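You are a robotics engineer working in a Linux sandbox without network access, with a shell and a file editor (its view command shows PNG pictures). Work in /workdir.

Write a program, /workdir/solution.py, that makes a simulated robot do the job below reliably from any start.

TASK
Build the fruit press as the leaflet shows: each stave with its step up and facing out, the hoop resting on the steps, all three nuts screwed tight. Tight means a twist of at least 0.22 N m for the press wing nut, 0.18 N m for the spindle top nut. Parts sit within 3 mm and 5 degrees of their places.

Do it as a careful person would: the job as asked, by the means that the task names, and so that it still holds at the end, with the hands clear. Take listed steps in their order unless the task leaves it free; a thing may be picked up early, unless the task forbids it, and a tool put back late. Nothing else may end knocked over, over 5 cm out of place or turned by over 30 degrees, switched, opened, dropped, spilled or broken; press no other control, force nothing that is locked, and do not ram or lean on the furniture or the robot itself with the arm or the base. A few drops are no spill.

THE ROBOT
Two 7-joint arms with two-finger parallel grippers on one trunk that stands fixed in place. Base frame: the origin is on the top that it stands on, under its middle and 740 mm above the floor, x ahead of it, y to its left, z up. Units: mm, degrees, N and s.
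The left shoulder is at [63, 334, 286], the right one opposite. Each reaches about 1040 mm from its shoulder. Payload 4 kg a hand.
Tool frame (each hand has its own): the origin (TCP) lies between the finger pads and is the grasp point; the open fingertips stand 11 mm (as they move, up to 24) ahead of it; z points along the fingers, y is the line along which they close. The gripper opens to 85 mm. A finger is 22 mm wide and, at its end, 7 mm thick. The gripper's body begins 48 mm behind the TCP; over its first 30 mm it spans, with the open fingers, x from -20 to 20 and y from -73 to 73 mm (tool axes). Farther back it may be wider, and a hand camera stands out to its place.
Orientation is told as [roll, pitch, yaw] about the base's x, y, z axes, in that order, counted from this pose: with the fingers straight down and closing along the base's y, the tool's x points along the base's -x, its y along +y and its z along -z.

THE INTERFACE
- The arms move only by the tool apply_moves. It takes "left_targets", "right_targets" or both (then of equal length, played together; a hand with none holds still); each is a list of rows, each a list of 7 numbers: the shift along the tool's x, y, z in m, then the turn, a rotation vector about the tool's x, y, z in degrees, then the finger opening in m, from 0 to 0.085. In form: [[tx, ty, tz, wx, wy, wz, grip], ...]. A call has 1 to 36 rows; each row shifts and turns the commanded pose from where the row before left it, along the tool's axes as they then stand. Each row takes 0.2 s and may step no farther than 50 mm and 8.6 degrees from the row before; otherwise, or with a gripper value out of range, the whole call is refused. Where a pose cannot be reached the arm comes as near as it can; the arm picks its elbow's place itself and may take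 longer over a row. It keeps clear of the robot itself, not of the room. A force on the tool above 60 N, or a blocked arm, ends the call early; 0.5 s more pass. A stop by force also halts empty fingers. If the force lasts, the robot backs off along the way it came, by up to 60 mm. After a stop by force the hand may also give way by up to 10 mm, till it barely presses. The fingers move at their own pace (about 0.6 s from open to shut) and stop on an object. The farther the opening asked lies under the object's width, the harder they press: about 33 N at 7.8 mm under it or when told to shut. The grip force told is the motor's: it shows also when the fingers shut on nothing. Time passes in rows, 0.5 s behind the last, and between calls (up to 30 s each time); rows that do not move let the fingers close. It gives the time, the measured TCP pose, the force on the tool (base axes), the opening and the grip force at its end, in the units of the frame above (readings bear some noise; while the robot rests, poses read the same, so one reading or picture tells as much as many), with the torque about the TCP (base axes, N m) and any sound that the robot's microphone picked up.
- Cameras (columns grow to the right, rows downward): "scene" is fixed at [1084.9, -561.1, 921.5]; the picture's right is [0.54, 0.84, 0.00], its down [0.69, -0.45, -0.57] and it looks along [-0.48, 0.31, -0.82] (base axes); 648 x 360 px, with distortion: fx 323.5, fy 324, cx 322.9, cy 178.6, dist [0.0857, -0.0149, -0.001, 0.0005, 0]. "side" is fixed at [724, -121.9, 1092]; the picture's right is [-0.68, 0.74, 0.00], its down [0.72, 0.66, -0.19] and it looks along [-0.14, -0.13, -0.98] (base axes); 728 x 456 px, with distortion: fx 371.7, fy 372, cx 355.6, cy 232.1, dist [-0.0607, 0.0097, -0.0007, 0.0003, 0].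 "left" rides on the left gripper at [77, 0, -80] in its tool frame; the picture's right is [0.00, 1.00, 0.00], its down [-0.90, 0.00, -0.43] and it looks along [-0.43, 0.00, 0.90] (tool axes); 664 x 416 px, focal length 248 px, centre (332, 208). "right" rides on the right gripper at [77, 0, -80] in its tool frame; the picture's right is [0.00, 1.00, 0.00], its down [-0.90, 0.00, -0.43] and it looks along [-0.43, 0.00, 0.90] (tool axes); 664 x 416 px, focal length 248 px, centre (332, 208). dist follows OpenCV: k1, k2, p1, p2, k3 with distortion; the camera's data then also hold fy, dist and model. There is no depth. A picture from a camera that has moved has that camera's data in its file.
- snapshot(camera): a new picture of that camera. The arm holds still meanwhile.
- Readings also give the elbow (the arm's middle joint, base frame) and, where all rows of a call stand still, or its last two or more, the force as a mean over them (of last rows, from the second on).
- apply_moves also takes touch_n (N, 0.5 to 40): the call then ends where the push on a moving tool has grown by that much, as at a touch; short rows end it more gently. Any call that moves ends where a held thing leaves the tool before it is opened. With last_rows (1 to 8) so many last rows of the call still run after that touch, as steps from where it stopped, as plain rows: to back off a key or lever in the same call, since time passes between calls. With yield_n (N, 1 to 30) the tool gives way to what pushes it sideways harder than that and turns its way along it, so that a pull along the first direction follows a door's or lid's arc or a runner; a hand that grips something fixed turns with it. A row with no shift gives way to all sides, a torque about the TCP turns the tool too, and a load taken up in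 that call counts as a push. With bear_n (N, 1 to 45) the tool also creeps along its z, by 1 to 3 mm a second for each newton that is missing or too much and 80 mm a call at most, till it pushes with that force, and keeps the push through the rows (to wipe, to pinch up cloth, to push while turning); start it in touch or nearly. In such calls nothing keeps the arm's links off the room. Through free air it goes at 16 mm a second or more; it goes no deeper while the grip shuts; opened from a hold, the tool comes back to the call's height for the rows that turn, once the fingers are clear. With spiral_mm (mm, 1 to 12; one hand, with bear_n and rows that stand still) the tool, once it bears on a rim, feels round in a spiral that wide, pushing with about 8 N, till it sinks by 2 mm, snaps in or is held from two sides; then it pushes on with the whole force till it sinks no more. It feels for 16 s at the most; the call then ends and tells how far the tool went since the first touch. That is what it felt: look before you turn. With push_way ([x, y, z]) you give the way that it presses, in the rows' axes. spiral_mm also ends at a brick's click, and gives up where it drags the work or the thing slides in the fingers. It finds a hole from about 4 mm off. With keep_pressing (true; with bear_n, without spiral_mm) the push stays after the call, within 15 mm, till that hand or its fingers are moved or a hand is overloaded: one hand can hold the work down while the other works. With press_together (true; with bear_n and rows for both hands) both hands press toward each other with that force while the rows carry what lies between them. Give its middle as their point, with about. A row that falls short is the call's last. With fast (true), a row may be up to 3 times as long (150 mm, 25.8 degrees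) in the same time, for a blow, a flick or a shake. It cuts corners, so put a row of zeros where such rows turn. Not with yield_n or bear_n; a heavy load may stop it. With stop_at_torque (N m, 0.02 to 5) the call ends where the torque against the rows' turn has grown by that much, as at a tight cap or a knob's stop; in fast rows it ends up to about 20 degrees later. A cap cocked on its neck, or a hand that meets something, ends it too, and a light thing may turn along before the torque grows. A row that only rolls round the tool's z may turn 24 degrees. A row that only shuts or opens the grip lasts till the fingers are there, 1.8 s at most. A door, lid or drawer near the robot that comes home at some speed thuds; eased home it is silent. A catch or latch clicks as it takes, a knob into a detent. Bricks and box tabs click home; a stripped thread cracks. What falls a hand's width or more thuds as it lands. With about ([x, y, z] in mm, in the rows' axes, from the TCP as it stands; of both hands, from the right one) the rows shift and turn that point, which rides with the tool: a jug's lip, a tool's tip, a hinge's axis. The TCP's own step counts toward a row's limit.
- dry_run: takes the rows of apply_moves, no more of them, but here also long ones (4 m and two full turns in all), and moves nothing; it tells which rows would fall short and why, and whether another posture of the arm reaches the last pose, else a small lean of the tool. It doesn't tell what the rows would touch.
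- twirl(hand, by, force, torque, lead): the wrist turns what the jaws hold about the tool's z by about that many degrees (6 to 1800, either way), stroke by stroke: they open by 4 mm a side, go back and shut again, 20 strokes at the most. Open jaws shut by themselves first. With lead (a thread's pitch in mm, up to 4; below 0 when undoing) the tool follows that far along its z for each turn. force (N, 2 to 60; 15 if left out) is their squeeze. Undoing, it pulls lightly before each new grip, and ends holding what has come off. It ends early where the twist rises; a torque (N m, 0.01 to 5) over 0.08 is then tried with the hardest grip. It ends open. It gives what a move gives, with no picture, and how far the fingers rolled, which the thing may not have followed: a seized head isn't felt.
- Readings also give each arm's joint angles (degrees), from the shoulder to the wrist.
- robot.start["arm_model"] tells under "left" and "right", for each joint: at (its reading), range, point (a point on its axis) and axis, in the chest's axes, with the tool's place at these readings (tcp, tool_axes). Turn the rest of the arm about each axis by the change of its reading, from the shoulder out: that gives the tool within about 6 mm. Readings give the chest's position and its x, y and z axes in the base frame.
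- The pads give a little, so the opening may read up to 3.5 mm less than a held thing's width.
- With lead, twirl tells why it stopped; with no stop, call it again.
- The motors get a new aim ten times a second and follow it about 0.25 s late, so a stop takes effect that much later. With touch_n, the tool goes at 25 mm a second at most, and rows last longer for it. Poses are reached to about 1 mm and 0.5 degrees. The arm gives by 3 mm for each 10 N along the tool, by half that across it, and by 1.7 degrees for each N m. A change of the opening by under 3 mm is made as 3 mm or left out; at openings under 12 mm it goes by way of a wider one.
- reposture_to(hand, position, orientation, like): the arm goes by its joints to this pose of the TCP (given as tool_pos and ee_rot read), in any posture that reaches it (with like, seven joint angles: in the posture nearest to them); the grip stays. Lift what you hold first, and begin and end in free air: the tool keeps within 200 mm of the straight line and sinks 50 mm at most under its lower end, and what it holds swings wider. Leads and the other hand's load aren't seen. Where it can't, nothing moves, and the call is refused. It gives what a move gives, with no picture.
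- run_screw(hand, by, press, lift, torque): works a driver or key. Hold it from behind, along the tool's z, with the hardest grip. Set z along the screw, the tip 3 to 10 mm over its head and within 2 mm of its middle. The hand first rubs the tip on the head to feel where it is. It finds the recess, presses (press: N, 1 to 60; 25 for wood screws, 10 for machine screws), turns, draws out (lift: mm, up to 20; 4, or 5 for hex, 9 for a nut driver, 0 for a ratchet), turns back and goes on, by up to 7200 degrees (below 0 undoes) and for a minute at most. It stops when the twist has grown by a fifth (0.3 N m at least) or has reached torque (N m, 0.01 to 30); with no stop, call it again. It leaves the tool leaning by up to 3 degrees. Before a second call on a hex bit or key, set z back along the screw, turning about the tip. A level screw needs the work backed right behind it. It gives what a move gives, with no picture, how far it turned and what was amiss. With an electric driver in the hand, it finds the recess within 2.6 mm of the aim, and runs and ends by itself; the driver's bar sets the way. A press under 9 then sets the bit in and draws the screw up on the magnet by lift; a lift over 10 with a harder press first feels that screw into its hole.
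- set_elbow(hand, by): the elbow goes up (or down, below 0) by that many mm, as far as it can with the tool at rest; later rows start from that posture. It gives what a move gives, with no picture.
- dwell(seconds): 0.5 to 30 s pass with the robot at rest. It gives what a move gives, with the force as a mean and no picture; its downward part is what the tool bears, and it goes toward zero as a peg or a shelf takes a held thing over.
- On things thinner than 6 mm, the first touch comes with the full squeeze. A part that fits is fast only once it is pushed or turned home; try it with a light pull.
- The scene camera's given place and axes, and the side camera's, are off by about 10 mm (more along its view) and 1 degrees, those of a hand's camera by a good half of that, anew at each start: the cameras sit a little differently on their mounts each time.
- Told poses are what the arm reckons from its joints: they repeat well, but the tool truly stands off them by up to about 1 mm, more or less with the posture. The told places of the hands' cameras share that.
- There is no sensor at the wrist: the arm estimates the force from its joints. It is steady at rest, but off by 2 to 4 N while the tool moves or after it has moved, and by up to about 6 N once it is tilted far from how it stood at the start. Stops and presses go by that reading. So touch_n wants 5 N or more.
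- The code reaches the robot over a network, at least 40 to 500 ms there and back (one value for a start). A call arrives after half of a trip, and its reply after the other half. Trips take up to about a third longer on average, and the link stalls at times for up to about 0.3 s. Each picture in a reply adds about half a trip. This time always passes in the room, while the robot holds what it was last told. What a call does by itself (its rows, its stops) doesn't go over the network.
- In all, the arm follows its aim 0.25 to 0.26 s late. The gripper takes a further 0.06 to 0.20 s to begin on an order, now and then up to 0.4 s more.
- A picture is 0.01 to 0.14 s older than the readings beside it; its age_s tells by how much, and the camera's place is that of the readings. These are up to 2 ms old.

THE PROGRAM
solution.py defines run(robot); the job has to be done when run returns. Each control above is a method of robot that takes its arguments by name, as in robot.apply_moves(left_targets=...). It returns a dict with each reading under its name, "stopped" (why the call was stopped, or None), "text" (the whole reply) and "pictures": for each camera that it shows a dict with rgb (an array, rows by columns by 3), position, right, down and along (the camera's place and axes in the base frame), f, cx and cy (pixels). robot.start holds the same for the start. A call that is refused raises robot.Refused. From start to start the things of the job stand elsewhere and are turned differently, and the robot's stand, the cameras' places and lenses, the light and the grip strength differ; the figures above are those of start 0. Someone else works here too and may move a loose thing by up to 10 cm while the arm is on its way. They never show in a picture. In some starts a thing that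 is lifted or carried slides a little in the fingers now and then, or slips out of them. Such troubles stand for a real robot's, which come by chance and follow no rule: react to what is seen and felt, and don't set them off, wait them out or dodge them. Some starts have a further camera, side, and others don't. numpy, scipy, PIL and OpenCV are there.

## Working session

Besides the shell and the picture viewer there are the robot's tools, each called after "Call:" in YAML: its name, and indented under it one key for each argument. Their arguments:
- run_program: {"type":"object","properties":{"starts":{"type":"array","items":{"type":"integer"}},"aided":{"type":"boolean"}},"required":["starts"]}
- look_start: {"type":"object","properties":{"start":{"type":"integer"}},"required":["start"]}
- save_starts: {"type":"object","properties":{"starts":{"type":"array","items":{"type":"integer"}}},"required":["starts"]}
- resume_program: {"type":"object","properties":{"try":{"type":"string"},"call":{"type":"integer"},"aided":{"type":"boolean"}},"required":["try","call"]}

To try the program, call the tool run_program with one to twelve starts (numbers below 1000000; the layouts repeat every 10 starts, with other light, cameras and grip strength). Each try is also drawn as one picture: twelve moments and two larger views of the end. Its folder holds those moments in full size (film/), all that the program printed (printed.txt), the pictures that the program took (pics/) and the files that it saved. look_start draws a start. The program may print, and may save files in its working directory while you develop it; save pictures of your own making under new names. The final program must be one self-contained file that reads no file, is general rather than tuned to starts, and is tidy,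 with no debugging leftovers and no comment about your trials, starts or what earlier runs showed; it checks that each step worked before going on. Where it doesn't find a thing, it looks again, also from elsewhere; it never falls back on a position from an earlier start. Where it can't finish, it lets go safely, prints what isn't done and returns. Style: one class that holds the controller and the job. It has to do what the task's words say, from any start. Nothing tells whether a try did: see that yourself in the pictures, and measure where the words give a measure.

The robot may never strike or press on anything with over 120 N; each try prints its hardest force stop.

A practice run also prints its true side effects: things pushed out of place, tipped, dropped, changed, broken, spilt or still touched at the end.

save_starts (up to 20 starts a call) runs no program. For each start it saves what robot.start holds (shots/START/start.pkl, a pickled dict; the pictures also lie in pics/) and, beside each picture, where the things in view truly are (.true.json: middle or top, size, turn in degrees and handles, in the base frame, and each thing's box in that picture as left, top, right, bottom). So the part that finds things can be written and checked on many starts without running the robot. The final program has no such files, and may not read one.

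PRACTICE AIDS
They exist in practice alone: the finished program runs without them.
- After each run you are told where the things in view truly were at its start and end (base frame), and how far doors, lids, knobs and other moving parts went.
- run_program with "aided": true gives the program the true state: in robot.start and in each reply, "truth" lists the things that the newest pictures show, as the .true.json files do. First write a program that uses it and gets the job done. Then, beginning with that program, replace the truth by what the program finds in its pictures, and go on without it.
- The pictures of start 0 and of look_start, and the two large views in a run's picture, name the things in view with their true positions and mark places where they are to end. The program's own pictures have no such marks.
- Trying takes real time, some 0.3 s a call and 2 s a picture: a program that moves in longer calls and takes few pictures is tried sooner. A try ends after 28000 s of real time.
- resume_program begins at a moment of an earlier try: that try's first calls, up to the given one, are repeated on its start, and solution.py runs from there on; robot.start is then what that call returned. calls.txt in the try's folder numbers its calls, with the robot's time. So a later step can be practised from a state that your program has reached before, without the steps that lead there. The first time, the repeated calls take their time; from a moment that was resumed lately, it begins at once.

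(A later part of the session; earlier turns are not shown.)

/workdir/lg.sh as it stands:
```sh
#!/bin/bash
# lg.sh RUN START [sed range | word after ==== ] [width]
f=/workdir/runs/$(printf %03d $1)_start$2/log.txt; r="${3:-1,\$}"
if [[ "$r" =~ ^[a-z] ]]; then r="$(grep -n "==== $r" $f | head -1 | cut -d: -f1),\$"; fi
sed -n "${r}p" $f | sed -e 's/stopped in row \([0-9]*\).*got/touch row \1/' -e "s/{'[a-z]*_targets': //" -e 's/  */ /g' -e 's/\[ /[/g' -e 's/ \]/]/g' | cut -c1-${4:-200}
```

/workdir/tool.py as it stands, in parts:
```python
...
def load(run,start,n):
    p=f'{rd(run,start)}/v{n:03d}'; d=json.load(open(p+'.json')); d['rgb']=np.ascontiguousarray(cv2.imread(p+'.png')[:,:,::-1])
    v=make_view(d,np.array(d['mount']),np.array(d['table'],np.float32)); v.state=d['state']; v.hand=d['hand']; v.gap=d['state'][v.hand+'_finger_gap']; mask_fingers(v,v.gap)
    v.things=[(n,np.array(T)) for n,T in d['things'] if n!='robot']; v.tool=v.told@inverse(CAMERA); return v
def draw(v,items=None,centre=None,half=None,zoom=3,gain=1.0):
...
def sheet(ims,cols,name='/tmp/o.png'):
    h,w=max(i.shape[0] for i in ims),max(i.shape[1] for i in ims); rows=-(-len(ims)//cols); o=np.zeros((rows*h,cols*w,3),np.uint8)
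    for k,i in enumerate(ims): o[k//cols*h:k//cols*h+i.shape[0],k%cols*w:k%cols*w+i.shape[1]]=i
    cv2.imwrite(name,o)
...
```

```bash
cd /workdir && export OMP_NUM_THREADS=1 && cat > t64.py <<'E'
from tool import *
ims=[]
for n in (33,35,36,37,41,42):
    v=load(24,79,n); T=[T for nm,T in v.things if nm=='ring'][0]
    ims.append(draw(v,[(TH['ring'].shape,T),(TH['base'].shape,[T for nm,T in v.things if nm=='base'][0])],zoom=1,gain=1.3))
sheet(ims,2)
E
python t64.py; ./lg.sh 24 79 "330,700" 170 | grep -v "snap v" | grep -v "match \|^ [a-z]* *[a-z]* \[\|None $" | awk '{print}' | head -90
```

```text
EXAMINED ring False None
#162 t478.3 l overview.withdraw 6 at [186.2 -10.1 400.5] [-14.4 -13.4 -65.8] F [1.5 -1.4 0.2] Tz -0.26 gap 85.3 0.1 J [19 -2 -34 94 -18 78 -164]
#163 t482.3 l overview.travel 16 at [188.9 -116.8 385.1] [0. 25.1 179.7] F [0.2 -0.7 1.5] Tz -0.01 gap 85.3 0.1 J [58 26 -52 74 44 97 -106]
#165 t494.1 l travel.swing_to at [251.5 -88.8 385.1] [0.1 25.6 30.1] F [-1.3 -0.1 1.] Tz 0.07 gap 85.3 0.1 J [49 21 0 71 -25 93 101]
#166 t494.9 l overview.travel 1 at [251.5 -88.8 385.] [0.1 25.5 30.1] F [-1.2 -0.2 0.9] Tz 0.02 gap 85.3 0.0 J [49 21 0 71 -25 93 101]
#168 t498.8 l overview.travel 15 at [491.4 -26.4 379.5] [0.3 45.6 139.8] F [-1. -1.7 1.6] Tz 0.22 gap 85.3 0.0 J [54 6 17 105 -9 25 9]
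#170 t501.5 l overview.travel 9 at [481.7 295. 384.4] [-0.1 25.9 90.3] F [0.9 -1.6 0.3] Tz -0.13 gap 85.3 0.1 J [-4 16 14 79 -28 93 107]
#172 t504.3 l overview.travel 8 at [337.6 141.1 396.1] [-0.7 10.3 144.8] F [0.4 -0.6 0.9] Tz -0.06 gap 85.3 0.0 J [12 -4 -20 95 -1 79 3]
#174 t507.6 l overview.travel 13 at [486.2 227.1 384.] [0.2 25.2 -120.] F [-1.4 -0.8 -1.1] Tz 0.0 gap 85.3 0.1 J [21 15 -13 80 29 87 -96]
#176 t510.2 l change_to.travel 9 at [386.8 565.3 400.5] [0.1 -0.2 -144.8] F [-1.2 -0.6 0.6] Tz 0.08 gap 85.3 0.0 J [-37 12 -2 75 0 93 0]
#177 t511.1 l change_to.swing_to at [388.2 564.7 400.6] [-0.1 0. -144.7] F [-1.2 -0.8 0.5] Tz 0.09 gap 85.3 0.0 J [-37 12 -2 75 0 92 0]
#178 t511.9 r overview.withdraw 1 at [388. -564.6 400.1] [0. -0.2 145.] F [-0.4 1.9 0.6] Tz -0.19 gap 85.3 0.0 J [-36 12 0 75 0 92 1]
#179 t516.5 r overview.travel 18 at [301.5 66.9 384.8] [-0.1 25.7 164.7] F [1.9 0.2 0.8] Tz 0.07 gap 85.3 0.0 J [52 22 -37 75 38 93 -102]
#181 t522.0 r overview.travel 22 at [354.9 25.4 384.8] [-0.5 25.5 -45.] F [0.4 1.1 0.2] Tz -0.15 gap 85.3 0.1 J [7 28 -47 69 -5 89 85]
#183 t525.8 r overview.travel 15 at [570. -96.6 379.6] [-0.4 46. -155.3] F [0.9 0.2 0.4] Tz -0.08 gap 85.3 0.0 J [7 7 -19 104 5 24 -3]
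#185 t528.8 r overview.travel 9 at [480.2 -407.2 385.] [0.1 25.6 -104.9] F [-0.7 1. 2.1] Tz -0.16 gap 85.3 0.0 J [-54 21 -39 76 -12 88 92]
#187 t531.2 r overview.travel 8 at [377.9 -219.1 397.] [0.5 10.4 -160.] F [1. -0.9 0.5] Tz 0.03 gap 85.3 0.1 J [-50 -7 -58 94 -8 80 11]
#189 t535.4 r overview.travel 17 at [500. -341. 382.7] [0.3 25.1 105.3] F [1.1 2.7 1.] Tz -0.04 gap 85.3 0.1 J [-14 20 -44 79 38 93 -104]
#191 t545.1 r peek.travel 12 at [203.5 -68.3 204.6] [8.3 19.5 122.6] F [1. 0.6 0.4] Tz 0.03 gap 85.3 0.1 J [33 30 -55 106 28 80 -158]
#193 t550.4 r peek.travel 21 at [241.4 -260.9 152.7] [36.4 36.5 -17.9] F [-0.8 0.5 1.6] Tz -0.44 gap 85.3 0.1 J [-37 30 -9 132 -30 62 -158]
#195 t556.0 r travel.swing_to at [385.7 95.9 229.6] [10.3 0. 63.8] F [-0.5 0.8 1.4] Tz -0.07 gap 85.3 0.0 J [47 36 1 71 -11 77 -160]
#196 t556.7 r peek.travel 1 at [386.6 94.3 229.3] [9.9 -0.2 63.3] F [0.8 0.2 0.6] Tz -0.06 gap 85.3 0.0 J [48 36 1 71 -11 76 -160]
#198 t561.9 r peek.travel 20 at [287.4 173.3 214.7] [23.3 17.9 -142.3] F [3.6 1.3 1.5] Tz -0.08 gap 85.3 0.0 J [71 41 -18 74 41 78 -65]
#200 t564.9 r peek.travel 9 at [542.6 270.3 198.4] [-4.6 26.3 178.4] F [0.4 0.1 -0.1] Tz -0.01 gap 85.3 0.0 J [56 60 -12 35 33 71 -68]
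#202 t567.1 r peek.travel 5 at [628.1 183.4 186.] [-28.7 -2.9 170.4] F [-1.1 -0.1 1.2] Tz -0.2 gap 85.3 0.1 J [23 62 -36 41 11 62 -50]
WORLD 
#204 t602.7 r change_to.travel 21 at [386.6 -563.4 400.1] [-0.1 0.3 145.] F [0.5 1.6 0.2] Tz -0.18 gap 85.3 0.2 J [-56 14 -27 75 6 92 -5]
#205 t605.6 r change_to.swing_to at [388. -564.9 399.7] [0.2 -0.2 144.9] F [2.4 0.5 0.9] Tz -0.16 gap 85.3 0.1 J [-35 12 0 75 0 92 1]
#206 t609.2 l peek.travel 14 at [629.5 666.3 175.1] [-4. 12.6 -151.8] F [0.5 -2.6 0.6] Tz 0.03 gap 85.3 0.1 J [-29 45 0 65 4 58 -2]
#208 t615.4 l peek.travel 26 at [633.3 630.6 165.] [14.5 -13.5 35.9] F [-1.4 -1.2 3.4] Tz 0.03 gap 85.3 0.1 J [-31 49 -26 65 42 67 141]
 recognise ring 0.10 n1200 by [0.1, 0.2, -0.2] [-1.2, 1.6, -1.4]
EXAMINED ring False None
#210 t627.2 l peek.travel 16 at [624.6 594.9 182.7] [-7. 15. 117.8] F [-0.6 -0.3 -0.7] Tz -0.01 gap 85.3 0.1 J [-45 47 -25 66 4 64 88]
#212 t629.6 l peek.travel 7 at [658.4 483.7 161.9] [0.1 -30.3 90.1] F [-1.3 0. 0.] Tz 0.0 gap 85.3 0.0 J [-4 49 -9 67 39 71 73]
 recognise ring 0.12 n1201 by [0.6, 1.7, -1.4] [-0.3, -1.6, -1.4]
EXAMINED ring False None
#214 t643.4 l peek.travel 22 at [172.4 -108.9 173.2] [18.9 6.9 36.2] F [-1.6 -2.4 1.] Tz -0.21 gap 85.3 0.0 J [46 45 -41 79 13 79 60]
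#216 t648.3 l peek.travel 18 at [230.7 -41.4 149.1] [-13.5 38.2 -5.1] F [-0.6 -1.3 1.2] Tz -0.08 gap 85.3 0.1 J [10 52 -54 96 3 62 123]
 recognise ring 0.13 n684 by [1.8, -1.3, 0.3] [-0.1, 1.6, -0.6]
EXAMINED ring False None
#218 t669.5 l peek.travel 19 at [630.2 222. 187.6] [-4. 12.6 58.8] F [1.3 -0.6 1.4] Tz -0.12 gap 85.3 0.1 J [-12 48 -34 64 12 74 105]
#220 t673.1 l peek.travel 13 at [635.1 296.8 153.4] [37.7 15.7 161.9] F [0.1 -2. -0.2] Tz 0.11 gap 85.3 0.0 J [-28 53 -23 70 -23 69 45]
 recognise ring 0.13 n1144 by [-2.8, -0.7, -1.3] [2.8, 2.3, -0.1]
EXAMINED ring False None
Setback with the ring: it is nowhere to be seen.
#222 t689.9 l overview.withdraw 7 at [634.4 295.2 399.7] [37.4 15.8 161.7] F [0.8 -1.1 0.7] Tz -0.12 gap 85.3 0.0 J [-24 44 -24 41 -24 101 26]
#223 t693.5 l overview.travel 13 at [301.3 -66.2 386.5] [0.3 25.6 -164.9] F [-1.6 0.4 2.1] Tz -0.03 gap 85.3 0.2 J [70 18 -7 76 28 87 -94]
#225 t698.2 l overview.travel 20 at [354.4 -25.3 384.4] [0.2 25.5 45.1] F [0.2 -2.9 0.8] Tz -0.11 gap 85.3 0.1 J [13 25 -35 70 -11 89 90]
#227 t701.9 l overview.travel 15 at [569.8 98. 379.] [0.2 45.4 155.3] F [-1.3 -2. 2.6] Tz 0.13 gap 85.3 0.1 J [15 6 -10 104 2 25 -1]
#229 t705.0 l overview.travel 9 at [479.4 406.5 384.2] [0. 25.5 105.] F [-0.4 -1.6 1.6] Tz 0.08 gap 85.3 0.0 J [-43 18 -22 77 -18 89 98]
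#231 t708.2 l overview.travel 8 at [379.1 221. 397.2] [0. 10.6 159.9] F [-0.8 -1.4 1.2] Tz 0.01 gap 85.3 0.0 J [-37 -6 -49 94 -6 79 9]
#233 t711.5 l overview.travel 13 at [499.6 340.7 384.2] [-0.1 25.3 -105.1] F [-2.3 -1.5 -0.6] Tz -0.16 gap 85.3 0.0 J [-12 19 -40 79 37 92 -103]
WORLD 
#235 t737.9 l peek.travel 8 at [589.1 130.4 167.4] [-0.4 27.9 -120.] F [-1.3 -1.1 1.8] Tz -0.01 gap 85.3 0.0 J [17 48 -36 75 54 80 -123]
#237 t740.7 l peek.travel 9 at [642.3 249.1 170.4] [-14.9 -13.9 -65.9] F [0.1 -1. 0.3] Tz -0.15 gap 85.3 0.1 J [-19 58 -46 55 18 82 -127]
 recognise ring 0.16 n1037 by [0.5, 2.3, -0.4] [1.9, -3.2, -0.4]
EXAMINED ring False None
#239 t759.7 l peek.travel 15 at [201.1 -155.5 194.5] [-8.3 19.5 -122.7] F [-0.8 -1.7 -0.5] Tz -0.05 gap 85.3 0.0 J [61 54 -44 59 35 100 -157]
#241 t762.8 l peek.travel 10 at [332.5 -83.6 141.7] [-51.9 12.7 -75.2] F [-2. -1.8 -0.1] Tz -0.36 gap 85.3 0.2 J [21 70 -45 55 -1 97 -164]
 recognise ring 0.13 n893 by [-1.1, -1.4, -1.8] [-4.8, -0.9, 0.2]
EXAMINED ring False None
#243 t786.7 l peek.travel 18 at [678.4 543.4 184.9] [7.1 15.5 -27.7] F [-1.6 -2.3 1.4] Tz -0.08 gap 85.3 0.1 J [-15 63 -15 27 28 99 -142]
#245 t790.9 l peek.travel 12 at [681.5 458.7 136.9] [-36.2 36.5 -132.] F [-1.7 -1.1 0.6] Tz -0.15 gap 85.3 0.0 J [4 65 -14 50 58 92 -85]
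 recognise ring 0.11 n1191 by [-0.1, 0.9, -1.3] [3.0, -0.4, -1.0]
EXAMINED ring False None
#247 t816.1 l travel.withdraw 1 at [681.2 458.7 150.9] [-36.1 36.5 -132.] F [-2.3 -1.4 0.6] Tz -0.22 gap 85.3 0.0 J [4 64 -14 49 58 92 -84]
#248 t828.2 l travel.swing_to at [37. -75.4 260.3] [13.2 38.2 -25.2] F [-1. -1.6 0.6] Tz -0.22 gap 85.3 0.0 J [75 40 -5 72 -18 103 131]
#249 t829.5 l peek.travel 3 at [36. -75.9 148.8] [13.1 38.8 -25.3] F [-1.9 -2.8 0.9] Tz -0.34 gap 85.3 0.0 J [75 48 -4 79 -18 89 137]
#251 t839.3 l peek.travel 36 at [50.3 41.9 223.4] [0.2 -30.5 -150.5] F [-1.3 -2.7 0.8] Tz -0.12 gap 85.3 0.0 J [95 2 38 132 -39 55 -61]
#252 t840.3 l peek.travel 2 at [50. 42.3 152.9] [0.1 -30.5 -150.5] F [-0.1 -2.3 0.4] Tz -0.12 gap 85.3 0.1 J [83 14 28 139 -55 47 -39]
 recognise ring 0.09 n553 by [0.3, -1.1, -0.2] [0.3, -0.0, 0.6]
EXAMINED ring False None
#254 t856.6 l overview.withdraw 7 at [49.9 42.7 400.6] [0.4 -30.3 -150.4] F [-0.4 -1.1 0.7] Tz -0.1 gap 85.3 0.0 J [89 -11 24 106 -26 82 -92]
#255 t858.0 l travel.withdraw 1 at [50.1 42.9 400.3] [0.2 -30.5 -150.5] F [-0.2 -0.8 0.5] Tz -0.11 gap 85.3 0.0 J [89 -11 24 106 -26 82 -92]
#256 t859.4 l travel.withdraw 1 at [50.1 42.9 400.4] [0.3 -30.5 -150.5] F [-0.3 -0.7 0.6] Tz -0.1 gap 85.3 0.1 J [89 -11 24 106 -26 82 -92]
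#257 t860.7 l travel.withdraw 1 at [50.1 42.9 400.4] [0.3 -30.5 -150.5] F [-0.2 -0.9 0.7] Tz -0.1 gap 85.3 0.0 J [89 -11 24 106 -26 82 -92]
#258 t862.1 l travel.withdraw 1 at [50.1 42.6 419.9] [0.4 -30.4 -150.5] F [-0.3 -1.2 1.3] Tz -0.12 gap 85.3 0.1 J [89 -12 24 103 -26 85 -94]
#259 t868.9 l withdraw.swing_to at [387.5 564.6 399.9] [0.1 -0.1 -144.9] F [-0.7 -1.4 1.2] Tz 0.03 gap 85.3 0.1 J [-33 12 4 76 -1 92 2]
#260 t874.5 l overview.travel 20 at [189.3 -114.9 383.4] [-0.3 25.5 179.9] F [-0.2 -1.6 1.9] Tz -0.03 gap 85.3 0.0 J [61 25 -48 74 43 96 -106]
#262 t886.3 l travel.swing_to at [251.6 -88.6 385.] [0. 25.6 30.1] F [0.1 -1.5 -1.1] Tz -0.16 gap 85.3 0.1 J [48 21 -1 71 -25 92 101]
#263 t887.1 l overview.travel 1 at [251.5 -88.5 385.] [0. 25.6 30.1] F [0. -1.5 -1.1] Tz -0.15 gap 85.3 0.0 J [48 21 -1 71 -25 92 101]
#265 t891.0 l overview.travel 15 at [490.8 -26.6 379.] [-0.2 45.5 139.5] F [0.4 -2.9 1.2] Tz 0.17 gap 85.3 0.0 J [54 6 17 105 -7 25 8]
#267 t893.9 l overview.travel 9 at [482.1 295.8 384.5] [0. 25.7 90.5] F [0.4 -1.7 -0.2] Tz -0.1 gap 85.3 0.0 J [-4 16 14 79 -28 93 107]
#269 t896.5 l overview.travel 8 at [337.6 141.6 396.6] [-0.1 10.6 144.8] F [-1.8 -1.1 0.3] Tz 0.02 gap 85.3 0.1 J [11 -5 -20 95 -2 79 4]
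#271 t899.9 l overview.travel 13 at [486.2 226.6 384.6] [-0.2 25.3 -120.] F [-0.6 -2. 0.8] Tz 0.01 gap 85.3 0.1 J [21 16 -14 80 29 88 -96]
#273 t903.2 l change_to.travel 9 at [388.1 564.3 400.4] [0.1 0.2 -145.2] F [-1.7 -1. 0.9] Tz -0.03 gap 85.3 0.1 J [-40 12 -6 75 1 92 0]
#274 t905.1 l change_to.swing_to at [387.3 565.2 400.2] [0.1 0.2 -145.2] F [-1.7 -1.6 0.5] Tz -0.07 gap 85.3 0.1 J [-36 12 -1 76 0 92 1]
#275 t905.9 r overview.withdraw 1 at [387.9 -564.9 399.7] [0.2 -0.1 145.] F [0.1 0.5 0.9] Tz -0.14 gap 85.3 0.1 J [-35 12 1 75 0 92 1]
#276 t910.6 r overview.travel 18 at [301.1 67.3 386.2] [-0.3 25.7 164.9] F [1.7 1.3 -0.2] Tz -0.11 gap 85.3 0.1 J [52 22 -37 75 38 93 -102]
#278 t916.1 r overview.travel 22 at [354.9 24.5 384.] [0. 25.3 -45.] F [-1.7 1. 2.] Tz -0.33 gap 85.3 0.0 J [8 27 -44 70 -7 88 86]
```

View /tmp/o.png

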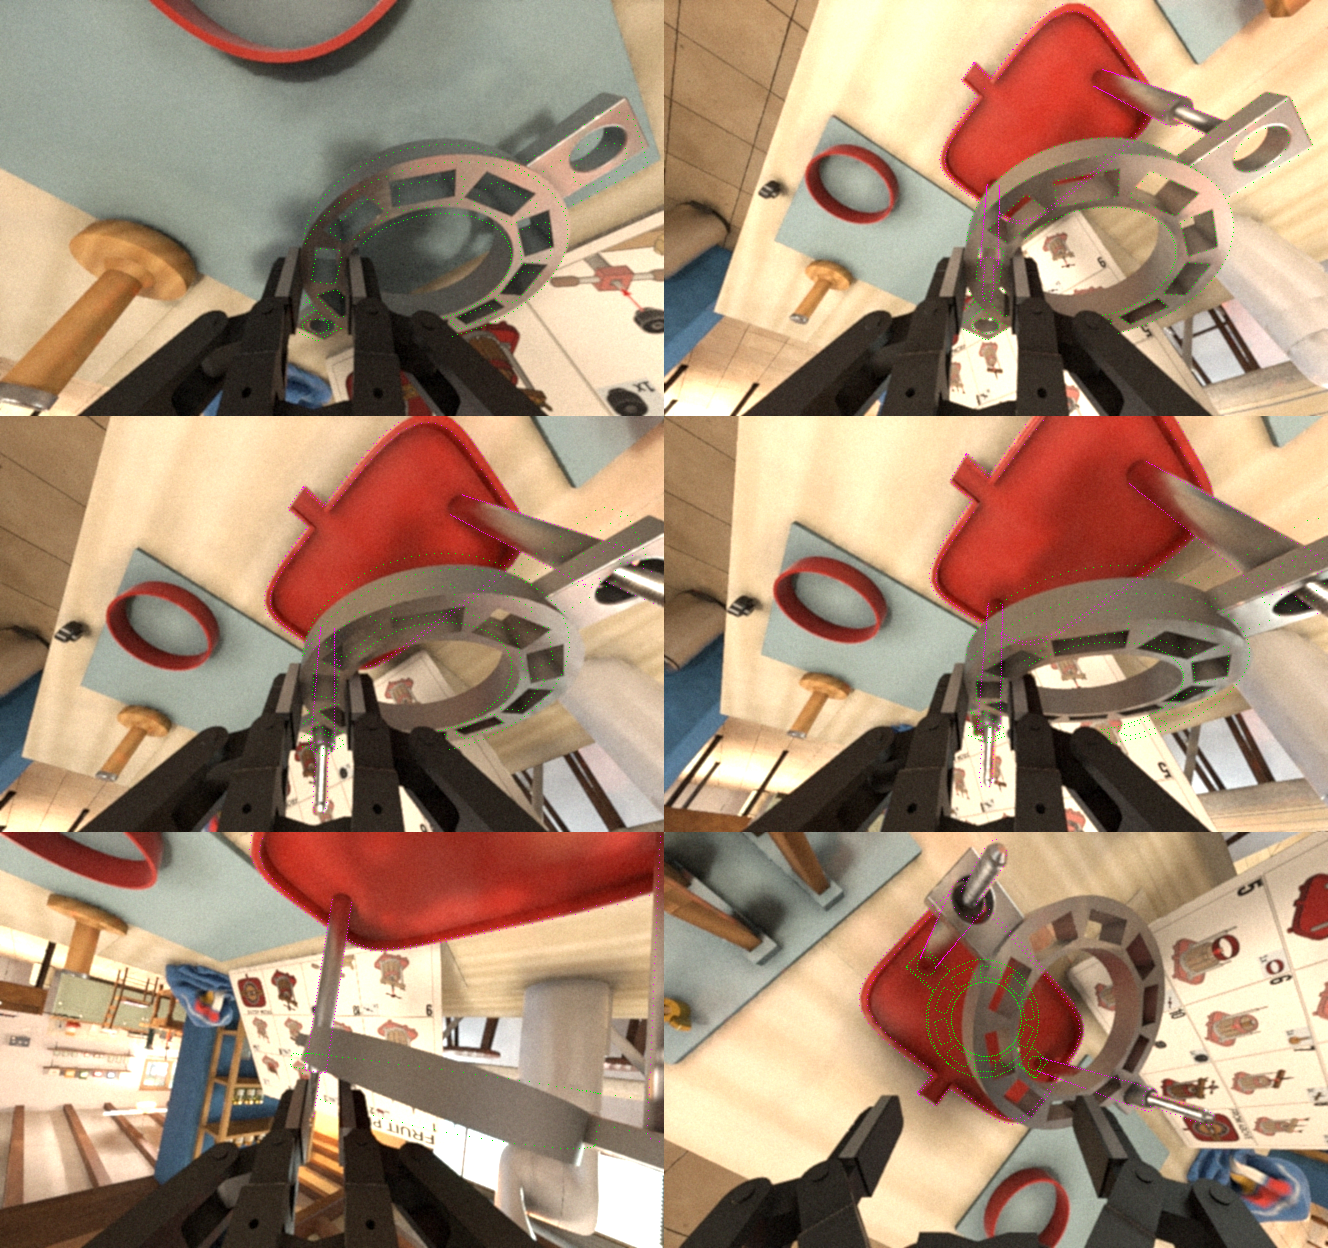

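```bash
cd /workdir && for f in runs/02[0-4]_start*/log.txt; do echo "$(echo $f | cut -c6-16) $(grep -m1 'PLAN ring' $f | sed 's/.*grip \(.*\) tilt.*/\1/') | $(grep 'PRESSED ring' $f | awk '{print $4}' | tr '\n' ' ') | $(grep -m1 'PRESSED ring' $f | sed 's/.*off aim//')"; done
```

```text
020_start30 [19.3, 47.9, 30.9] rpy [-0.0, 10.0, -18.0] |  | 
020_start31 [-17.8, 48.7, 30.3] rpy [0.0, -18.0, -153.0] |  | 
020_start35 [19.3, 47.9, 30.9] rpy [-0.0, 10.0, -18.0] |  | 
020_start39 [-33.9, 38.9, 30.9] rpy [0.0, -10.0, -135.0] |  | 
021_start40 [19.0, 47.2, 30.8] rpy [-0.0, 10.0, -18.0] | -0.2  |  [-0.3  1.2 -1.8] grip [0.2, 0.7, -0.5] rpy [-0.2, 0.2, -0.4]
021_start41 [-17.5, 48.1, 30.1] rpy [0.0, -18.0, -153.0] | -0.3  |  [ 0.9  0.6 -1.5] grip [1.7, 0.4, -0.2] rpy [0.2, -2.6, -1.8]
021_start42 [-17.5, 48.1, 30.1] rpy [0.0, -18.0, -153.0] | 32.2 -0.1  |  [-0.3  0.   0.1] grip [-0.4, -0.2, 0.5] rpy [0.7, 0.1, 0.0]
021_start43 [19.0, 47.2, 30.8] rpy [-0.0, 10.0, -18.0] | -0.3  |  [-0.   0.4 -1.7] grip [-0.4, 0.4, 0.2] rpy [-0.3, 0.3, -0.0]
021_start44 [-17.5, 48.1, 30.1] rpy [0.0, -18.0, -153.0] | -0.5  |  [-0.1  0.1 -1.6] grip [0.4, -0.1, -0.5] rpy [0.6, 0.0, 1.0]
021_start45 [19.0, 47.2, 30.8] rpy [-0.0, 10.0, -18.0] | -0.3  |  [-0.3  0.7 -1.9] grip [-0.3, 0.8, 0.4] rpy [0.0, 0.3, 0.1]
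021_start46  |  | 
021_start47 [-29.1, 42.8, 30.9] rpy [0.0, -26.0, -135.0] | -0.2  |  [-1.4 -0.4 -1.3] grip [-1.0, 0.1, 0.3] rpy [1.9, -0.0, 2.5]
021_start48 [-27.2, 44.7, 29.3] rpy [0.0, -34.0, -135.0] | 156.0 156.3 134.9 -0.0  |  [ 0.3 -0.  -0.3] grip [-1.4, 0.0, 0.2] rpy [1.0, 0.2, 3.1]
021_start49 [-33.8, 39.9, 29.3] rpy [0.0, -34.0, -126.0] | 8.2 -0.6  |  [ 1.1 -0.5 -0.7] grip [-1.0, 0.0, -1.4] rpy [0.0, 0.7, -0.0]
022_start50 [19.0, 47.2, 30.8] rpy [-0.0, 10.0, -18.0] | 0.5  |  [ 1.3  0.4 -2.3] grip [-0.6, 0.5, 0.3] rpy [0.0, -0.1, 0.4]
022_start51 [-17.5, 48.1, 30.1] rpy [0.0, -18.0, -153.0] | 17.4 4.2 0.4  |  [ 0.4 -1.1 -0.8] grip [-1.1, -0.4, 0.0] rpy [0.4, 0.4, -0.3]
022_start52 [-17.5, 48.1, 30.1] rpy [0.0, -18.0, -153.0] | -0.4  |  [ 0.8 -0.3 -2. ] grip [-0.8, -0.5, -0.1] rpy [0.4, 0.1, -0.2]
022_start53 [19.0, 47.2, 30.8] rpy [-0.0, 10.0, -18.0] | -0.2  |  [-0.2  0.1 -1.9] grip [0.3, 0.6, -0.4] rpy [0.1, 0.2, -0.0]
022_start54 [-17.5, 48.1, 30.1] rpy [0.0, -18.0, -153.0] | 0.0  |  [-0.4 -0.  -2. ] grip [-3.2, -0.6, 0.3] rpy [-1.9, 1.3, -2.3]
022_start55 [19.0, 47.2, 30.8] rpy [-0.0, 10.0, -18.0] | -0.3  |  [ 1.8  0.5 -1.3] grip [0.5, 0.7, 0.1] rpy [-0.3, 0.1, -0.1]
022_start56 [33.4, 38.4, 30.8] rpy [0.0, -10.0, -45.0] | -0.9  |  [-0.2  0.7 -1.1] grip [0.0, 0.6, -0.5] rpy [-0.3, 0.4, -1.5]
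022_start57 [-29.1, 42.8, 30.9] rpy [0.0, -26.0, -135.0] | -0.4  |  [-1.7 -0.2 -0.9] grip [1.5, 0.9, -1.6] rpy [2.3, -0.1, 5.3]
022_start58 [-27.2, 44.7, 29.3] rpy [0.0, -34.0, -135.0] | 1.7  |  [ 2.4 -1.2 -2.5] grip [0.2, 0.4, 0.6] rpy [2.0, 0.0, -2.5]
022_start59 [39.0, 32.7, 30.8] rpy [-0.0, -10.0, -54.0] | -0.4  |  [-0.2  0.1 -1.6] grip [-0.9, 0.9, -0.3] rpy [-0.2, 0.3, -0.1]
023_start60 [19.0, 47.2, 30.8] rpy [-0.0, 10.0, -18.0] | -0.1  |  [ 0.1  0.4 -2. ] grip [-0.3, 0.5, 0.1] rpy [-0.2, 0.4, 0.1]
023_start61 [-17.5, 48.1, 30.1] rpy [0.0, -18.0, -153.0] | 1.2  |  [ 0.4 -0.3 -3.2] grip [-0.0, -0.6, 1.1] rpy [0.7, 0.5, 0.9]
023_start62 [-17.5, 48.1, 30.1] rpy [0.0, -18.0, -153.0] | 66.7 10.4 1.0  |  [ 0.6 -0.2 -0.2] grip [0.0, -0.1, 0.0] rpy [0.6, 0.3, 0.3]
023_start63 [19.0, 47.2, 30.8] rpy [-0.0, 10.0, -18.0] | 98.4 72.0 42.1 10.1 0.2  |  [ 1.2  0.3 -5.8] grip [0.0, 0.9, 0.2] rpy [-0.1, 0.1, -0.5]
023_start64 [-17.5, 48.1, 30.1] rpy [0.0, -18.0, -153.0] | 1.6  |  [-0.7 -0.6 -3.4] grip [-1.1, -0.4, -1.4] rpy [0.3, 0.1, -0.7]
023_start65 [19.0, 47.2, 30.8] rpy [-0.0, 10.0, -18.0] | 0.3  |  [-0.9  0.9 -2.6] grip [0.4, 0.9, 0.7] rpy [-0.1, 0.1, -0.1]
023_start66 [27.0, 43.2, 30.8] rpy [0.0, -10.0, -36.0] | -0.7  |  [-1.5 -0.3 -0.9] grip [-0.5, 0.3, -1.2] rpy [-0.0, 0.0, -0.0]
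023_start67 [-29.1, 42.8, 30.9] rpy [0.0, -26.0, -135.0] | 138.0 137.8 137.1 136.8 138.2 136.0 137.9 115.9 120.3 121.5 121.1 122.4 122.0 120.4 121.4 121.6 122.6 122.6 116.9 112.3 3.4  |  [-2.4 -0.5 -5.3] grip [-1.9, 0.2, 0.1] rpy [0.8, -0.0, 1.7]
023_start68 [-27.2, 44.7, 29.3] rpy [0.0, -34.0, -135.0] | 139.8 139.7 139.9 139.6 139.5 139.6 139.5 139.4 139.2 139.7 139.5 137.0 136.6 136.5 136.4 136.5 136.4 136.1 136.3 136.4 137.8 136.6 136.3 136.9 137.5 136.7 136.6 136.4 137.0 136.8 136.6 136.9 137.0 137.1 136.8 136.5 136.9 136.8 137.0 137.2 136.8 136.7 171.9 172.2 171.8 173.4 172.6 172.9 128.5 130.3 138.2 111.5 117.0 0.9 -0.3  |  [ 0.2 -1.9 -0.3] grip [-0.2, 0.0, -0.4] rpy [-0.0, -0.2, -0.0]
023_start69 [-33.4, 38.4, 30.8] rpy [0.0, -10.0, -135.0] | -0.5  |  [ 1.4 -0.5 -1.5] grip [0.5, -0.7, -1.7] rpy [-0.2, 0.9, 3.4]
024_start70 [19.0, 47.2, 30.8] rpy [-0.0, 10.0, -18.0] | 0.1  |  [ 2.1 -1.  -1.8] grip [0.4, 1.0, -2.0] rpy [0.3, -0.3, -0.2]
024_start71 [-17.5, 48.1, 30.1] rpy [0.0, -18.0, -153.0] | 1.6  |  [-0.2  0.5 -3.6] grip [-0.3, -0.3, 1.0] rpy [0.6, 0.1, -0.3]
024_start72 [-17.5, 48.1, 30.1] rpy [0.0, -18.0, -153.0] | 0.0  |  [ 0.2 -0.5 -2.1] grip [-0.9, -0.9, -0.9] rpy [0.4, 0.2, -0.4]
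024_start73 [19.0, 47.2, 30.8] rpy [-0.0, 10.0, -18.0] | 0.2  |  [ 1.7 -0.2 -1.8] grip [-0.0, 1.0, 0.3] rpy [-0.1, 0.0, -0.2]
024_start74 [-17.5, 48.1, 30.1] rpy [0.0, -18.0, -153.0] | 63.6 0.7  |  [-0.8 -0.7 -5. ] grip [1.7, -0.0, 2.9] rpy [1.1, 0.4, 1.9]
024_start75 [19.0, 47.2, 30.8] rpy [-0.0, 10.0, -18.0] | -0.5  |  [ 0.2  0.  -1.4] grip [-0.1, 0.6, 0.5] rpy [0.1, 0.2, -0.4]
024_start76 [-33.4, 38.4, 30.8] rpy [0.0, -10.0, -135.0] | -1.1  |  [-0.5  0.7 -0.8] grip [0.9, -0.2, -1.1] rpy [0.6, 0.4, 3.7]
024_start77 [-29.1, 42.8, 30.9] rpy [0.0, -26.0, -135.0] | -0.5  |  [-1.7 -0.6 -0.7] grip [2.6, 0.9, -2.2] rpy [2.5, -0.3, 7.1]
024_start78 [-27.2, 44.7, 29.3] rpy [0.0, -34.0, -135.0] | -0.5  |  [-1.2 -1.3 -1.2] grip [-0.6, 0.7, -0.1] rpy [0.3, -0.1, 0.7]
024_start79 [-33.4, 38.4, 30.8] rpy [0.0, -10.0, -135.0] | 121.6 129.4 128.1 127.6 114.8 120.5  |  [-0.  -0.8 -0. ] grip [1.4, -0.0, -1.5] rpy [1.2, 0.5, 3.6]
```

```bash
cd /workdir && ./lg.sh 24 76 hoop 200 | grep -v "snap v" | head -50
```

```text
==== hoop: call 204, t482.4, real 1026 s, cpu 116 s, 224 MB
#205 t486.1 l peek.travel 10 at [578.7 188.5 144.2] [-8.4 19.5 117.2] F [-0.2 -1.4 0.8] Tz -0.14 gap 24.1 0.1 J [9 30 0 104 -21 29 69]
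#206 t487.5 l travel.set_fingers 1 at [578.2 188.2 144.3] [-8.4 19.4 117.1] F [-0.2 -0.8 0.5] Tz -0.16 gap 85.1 0.0 J [9 30 0 104 -21 29 69]
#208 t491.1 l peek.travel 10 at [570.8 229.3 121.6] [37.7 15.9 -167.9] F [-0.3 -1.3 0.4] Tz 0.09 gap 85.1 0.0 J [-21 38 -16 112 -64 31 60]
 recognise hoop 0.81 n488 by [0.1, -0.7, -0.9] [-0.0, 0.0, 0.0]
 match hoop near [616, 158, 21] 1t 0.82 n488 [616.2, 156.9, 7.1] rpy [-0.0, 0.0, 0.0] 0.2s
 match hoop near [616, 157, 20] 16t 0.82 n488 [616.2, 156.8, 7.1] rpy [-0.0, 0.1, 0.1] 0.4s
EXAMINED hoop True [616.2, 156.9, 8.0] rpy [-0.0, 0.0, 0.0]
PLAN hoop left final True score 3.4 w4 grip [53.5, 0.0, 33.9] rpy [0.0, 0.0, -90.0] tilt 0->0 to [369.6, 130.5, 125.0] rpy [0.0, 0.0, -157.7] 4.5s
#210 t497.8 l travel.set_fingers 1 at [570.6 230.2 121.2] [37.6 16. -168.] F [1.3 -0.3 0.4] Tz -0.11 gap 17.8 0.1 J [-21 38 -16 112 -64 31 60]
#211 t502.0 l approach.travel 16 at [669.4 157.8 95.9] [-0.2 0. -90.1] F [0.2 0.1 1.5] Tz -0.04 gap 17.8 0.0 J [34 60 47 59 -41 75 -84]
 approach hoop 0.71 n712 by [-0.1, 0.1, -0.8] [0.0, -0.0, 0.0]
 refit hoop 0.57 n260 by [-0.1, 0.4, -0.1] [0.3, -0.4, -0.0]
#213 t505.5 l fetch.grasp 3 10 at [668.6 157.1 41.6] [0.2 0.2 -90.2] F [-0.8 0.4 0.5] Tz 0.01 gap 17.8 0.0 J [35 64 46 62 -44 69 -82]
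#214 t506.9 l squeeze.set_fingers 1 at [668.9 157.2 42.3] [0.2 0.2 -90.3] F [-0.7 0.7 0.8] Tz -0.03 gap 3.7 30.5 J [35 64 46 62 -44 69 -82]
#215 t508.1 l advance.fetch 2 at [669.1 157. 72.3] [0.4 0.3 -90.2] F [-0.2 -0.3 -3.4] Tz -0.23 gap 3.7 30.7 J [35 62 47 61 -42 72 -83]
 check_hold hoop 0.43 n186 by [0.2, -0.7, -0.8] [-0.1, -0.4, 0.3]
 slid? 0.51 in tool [-0.9, -0.3, 1.3] [-0.2, -0.5, 0.2]
 slid? 0.50 in tool [-1.1, -0.6, 1.8] [0.6, -1.0, -0.4]
#217 t511.5 l fit_in.travel 28 at [626. 150.2 291.8] [0.5 0.5 -109.6] F [0.9 -0.6 -0.5] Tz 0.07 gap 0.0 27.6 J [36 45 48 50 -31 94 -71] 
 >> ['heard: thud', 'stopped in row 9 (left hand): the held thing left the tool; the commanded pose is now the measured one']
Setback with the hoop: the hand was stopped on its way (stopped in row 9 (left hand): the held thing left the tool; the commanded pose is now the measured one).
#218 t512.9 l let_go.set_fingers 1 at [625.9 150.3 291.8] [0.5 0.5 -109.6] F [0.1 0.5 -0.1] Tz 0.03 gap 18.1 0.1 J [36 45 48 50 -31 94 -71] 
 >> ['heard: thud, thud']
#219 t514.1 l let_go.rise 2 at [625.9 150. 321.7] [0.5 0.6 -109.6] F [0.6 0.2 -1.6] Tz -0.03 gap 18.1 0.0 J [34 45 47 44 -31 99 -73]
#220 t516.2 l peek.travel 5 at [600.2 129. 147.2] [-18.8 7.1 -126.5] F [-0.2 1.2 -0.7] Tz -0.02 gap 18.1 0.0 J [40 62 45 45 -25 97 -64]
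#221 t517.9 l travel.set_fingers 1 at [599.9 128.9 146.2] [-18.8 7. -126.5] F [0.7 0.9 -0.2] Tz 0.02 gap 85.1 0.0 J [40 62 45 46 -25 97 -64]
#223 t524.1 l travel.swing_to at [552.1 83.5 180.1] [12.6 38.5 -85.8] F [-1. 0. -1.1] Tz -0.25 gap 85.1 0.0 J [45 52 1 62 33 89 -142]
#224 t525.3 l peek.travel 2 at [553.4 84.4 121.5] [13.2 38.5 -85.3] F [-0.8 1.3 -1.4] Tz -0.22 gap 85.1 0.1 J [45 56 1 64 34 83 -147]
 recognise hoop 0.02 n562 by [-0.5, -0.2, -0.1] [1.0, -0.8, 0.0]
 match hoop near [576, 168, 22] 1t 0.03 n441 [601.3, 190.8, -8.8] rpy [7.8, -5.6, -0.7] 0.1s
 match hoop near [600, 189, 4] 16t 0.03 n388 [620.7, 172.8, -9.5] rpy [10.1, -6.6, -0.3] 0.4s
 match hoop near [576, 168, 22] 184t 0.04 n533 [549.1, 191.1, 29.7] rpy [43.0, 1.5, 86.2] 2.1s
 match hoop near [558, 191, 39] 16t 0.05 n544 [529.6, 207.3, 31.5] rpy [51.0, 2.1, 86.7] 1.1s
EXAMINED hoop False None
#226 t530.6 l overview.withdraw 8 at [531.6 105.9 401.1] [13.1 38.2 -85.5] F [0.5 0.6 -1.2] Tz -0.13 gap 85.1 0.0 J [46 41 3 43 36 113 -124]
#227 t533.5 l overview.travel 10 at [302. -68.2 382.2] [-0.3 26.1 -165.1] F [-1.7 0.6 0.] Tz 0.21 gap 85.1 0.1 J [61 20 -22 75 33 90 -98]
#229 t539.2 l overview.travel 22 at [355. -24.3 384.6] [0. 25.9 45.2] F [1.2 -1. -0.4] Tz -0.23 gap 85.1 0.2 J [21 23 -20 71 -18 90 96]
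#231 t543.5 l overview.travel 15 at [569.6 97. 378.7] [0.5 45.6 155.4] F [-1.3 -0.3 0.7] Tz 0.09 gap 85.1 0.1 J [25 6 1 104 -3 24 3]
#233 t547.0 l overview.travel 9 at [479.3 407.1 386.6] [-0.4 25.4 104.9] F [-0.6 -1.2 0.2] Tz 0.06 gap 85.1 0.1 J [-33 17 -7 77 -23 91 102]
#235 t550.1 l overview.travel 8 at [378.1 219.5 397.7] [-0.3 10.3 160.3] F [-0.7 -1.4 0.3] Tz -0.05 gap 85.1 0.0 J [-20 -4 -35 94 -3 79 5]
#237 t553.9 l overview.travel 13 at [500.5 340.4 383.9] [0. 25.2 -105.3] F [-1.2 0.3 0.1] Tz -0.06 gap 85.1 0.0 J [-4 17 -28 79 33 89 -100]
 match hoop near [688, 682, 22] 1t 0.19 n654 [666.2, 653.7, 10.2] rpy [-2.1, 3.2, -0.1] 0.2s
 match plunger near [791, 325, 10] 9t 0.63 n658 [782.2, 319.7, 5.6] rpy [7.9, 6.8, 91.0] 0.8s
 match wing nut near [192, 84, 10] 27t 0.64 n750 [198.2, 85.8, 7.0] rpy [86.9, -15.5, -43.6] 0.7s
 match wing nut near [263, -53, 10] 27t 0.63 n557 [264.9, -56.9, 15.9] rpy [88.0, 19.3, -138.1] 0.6s
 match bar near [702, 666, 22] 108t 0.20 n432 [714.7, 655.3, 19.6] rpy [76.8, 16.7, 97.7] 0.7s
 match bar near [380, -150, 22] 108t 0.74 n694 [380.6, -147.4, 14.4] rpy [90.1, -0.8, 42.6] 1.1s
 match top nut near [59, -43, 10] 19t 0.11 n147 [58.3, -67.1, 24.3] rpy [95.8, 0.4, -129.4] 0.5s
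 match top nut near [666, 304, 10] 19t 0.56 n455 [668.0, 304.0, 4.5] rpy [4.5, -11.5, 0.7] 0.6s
```

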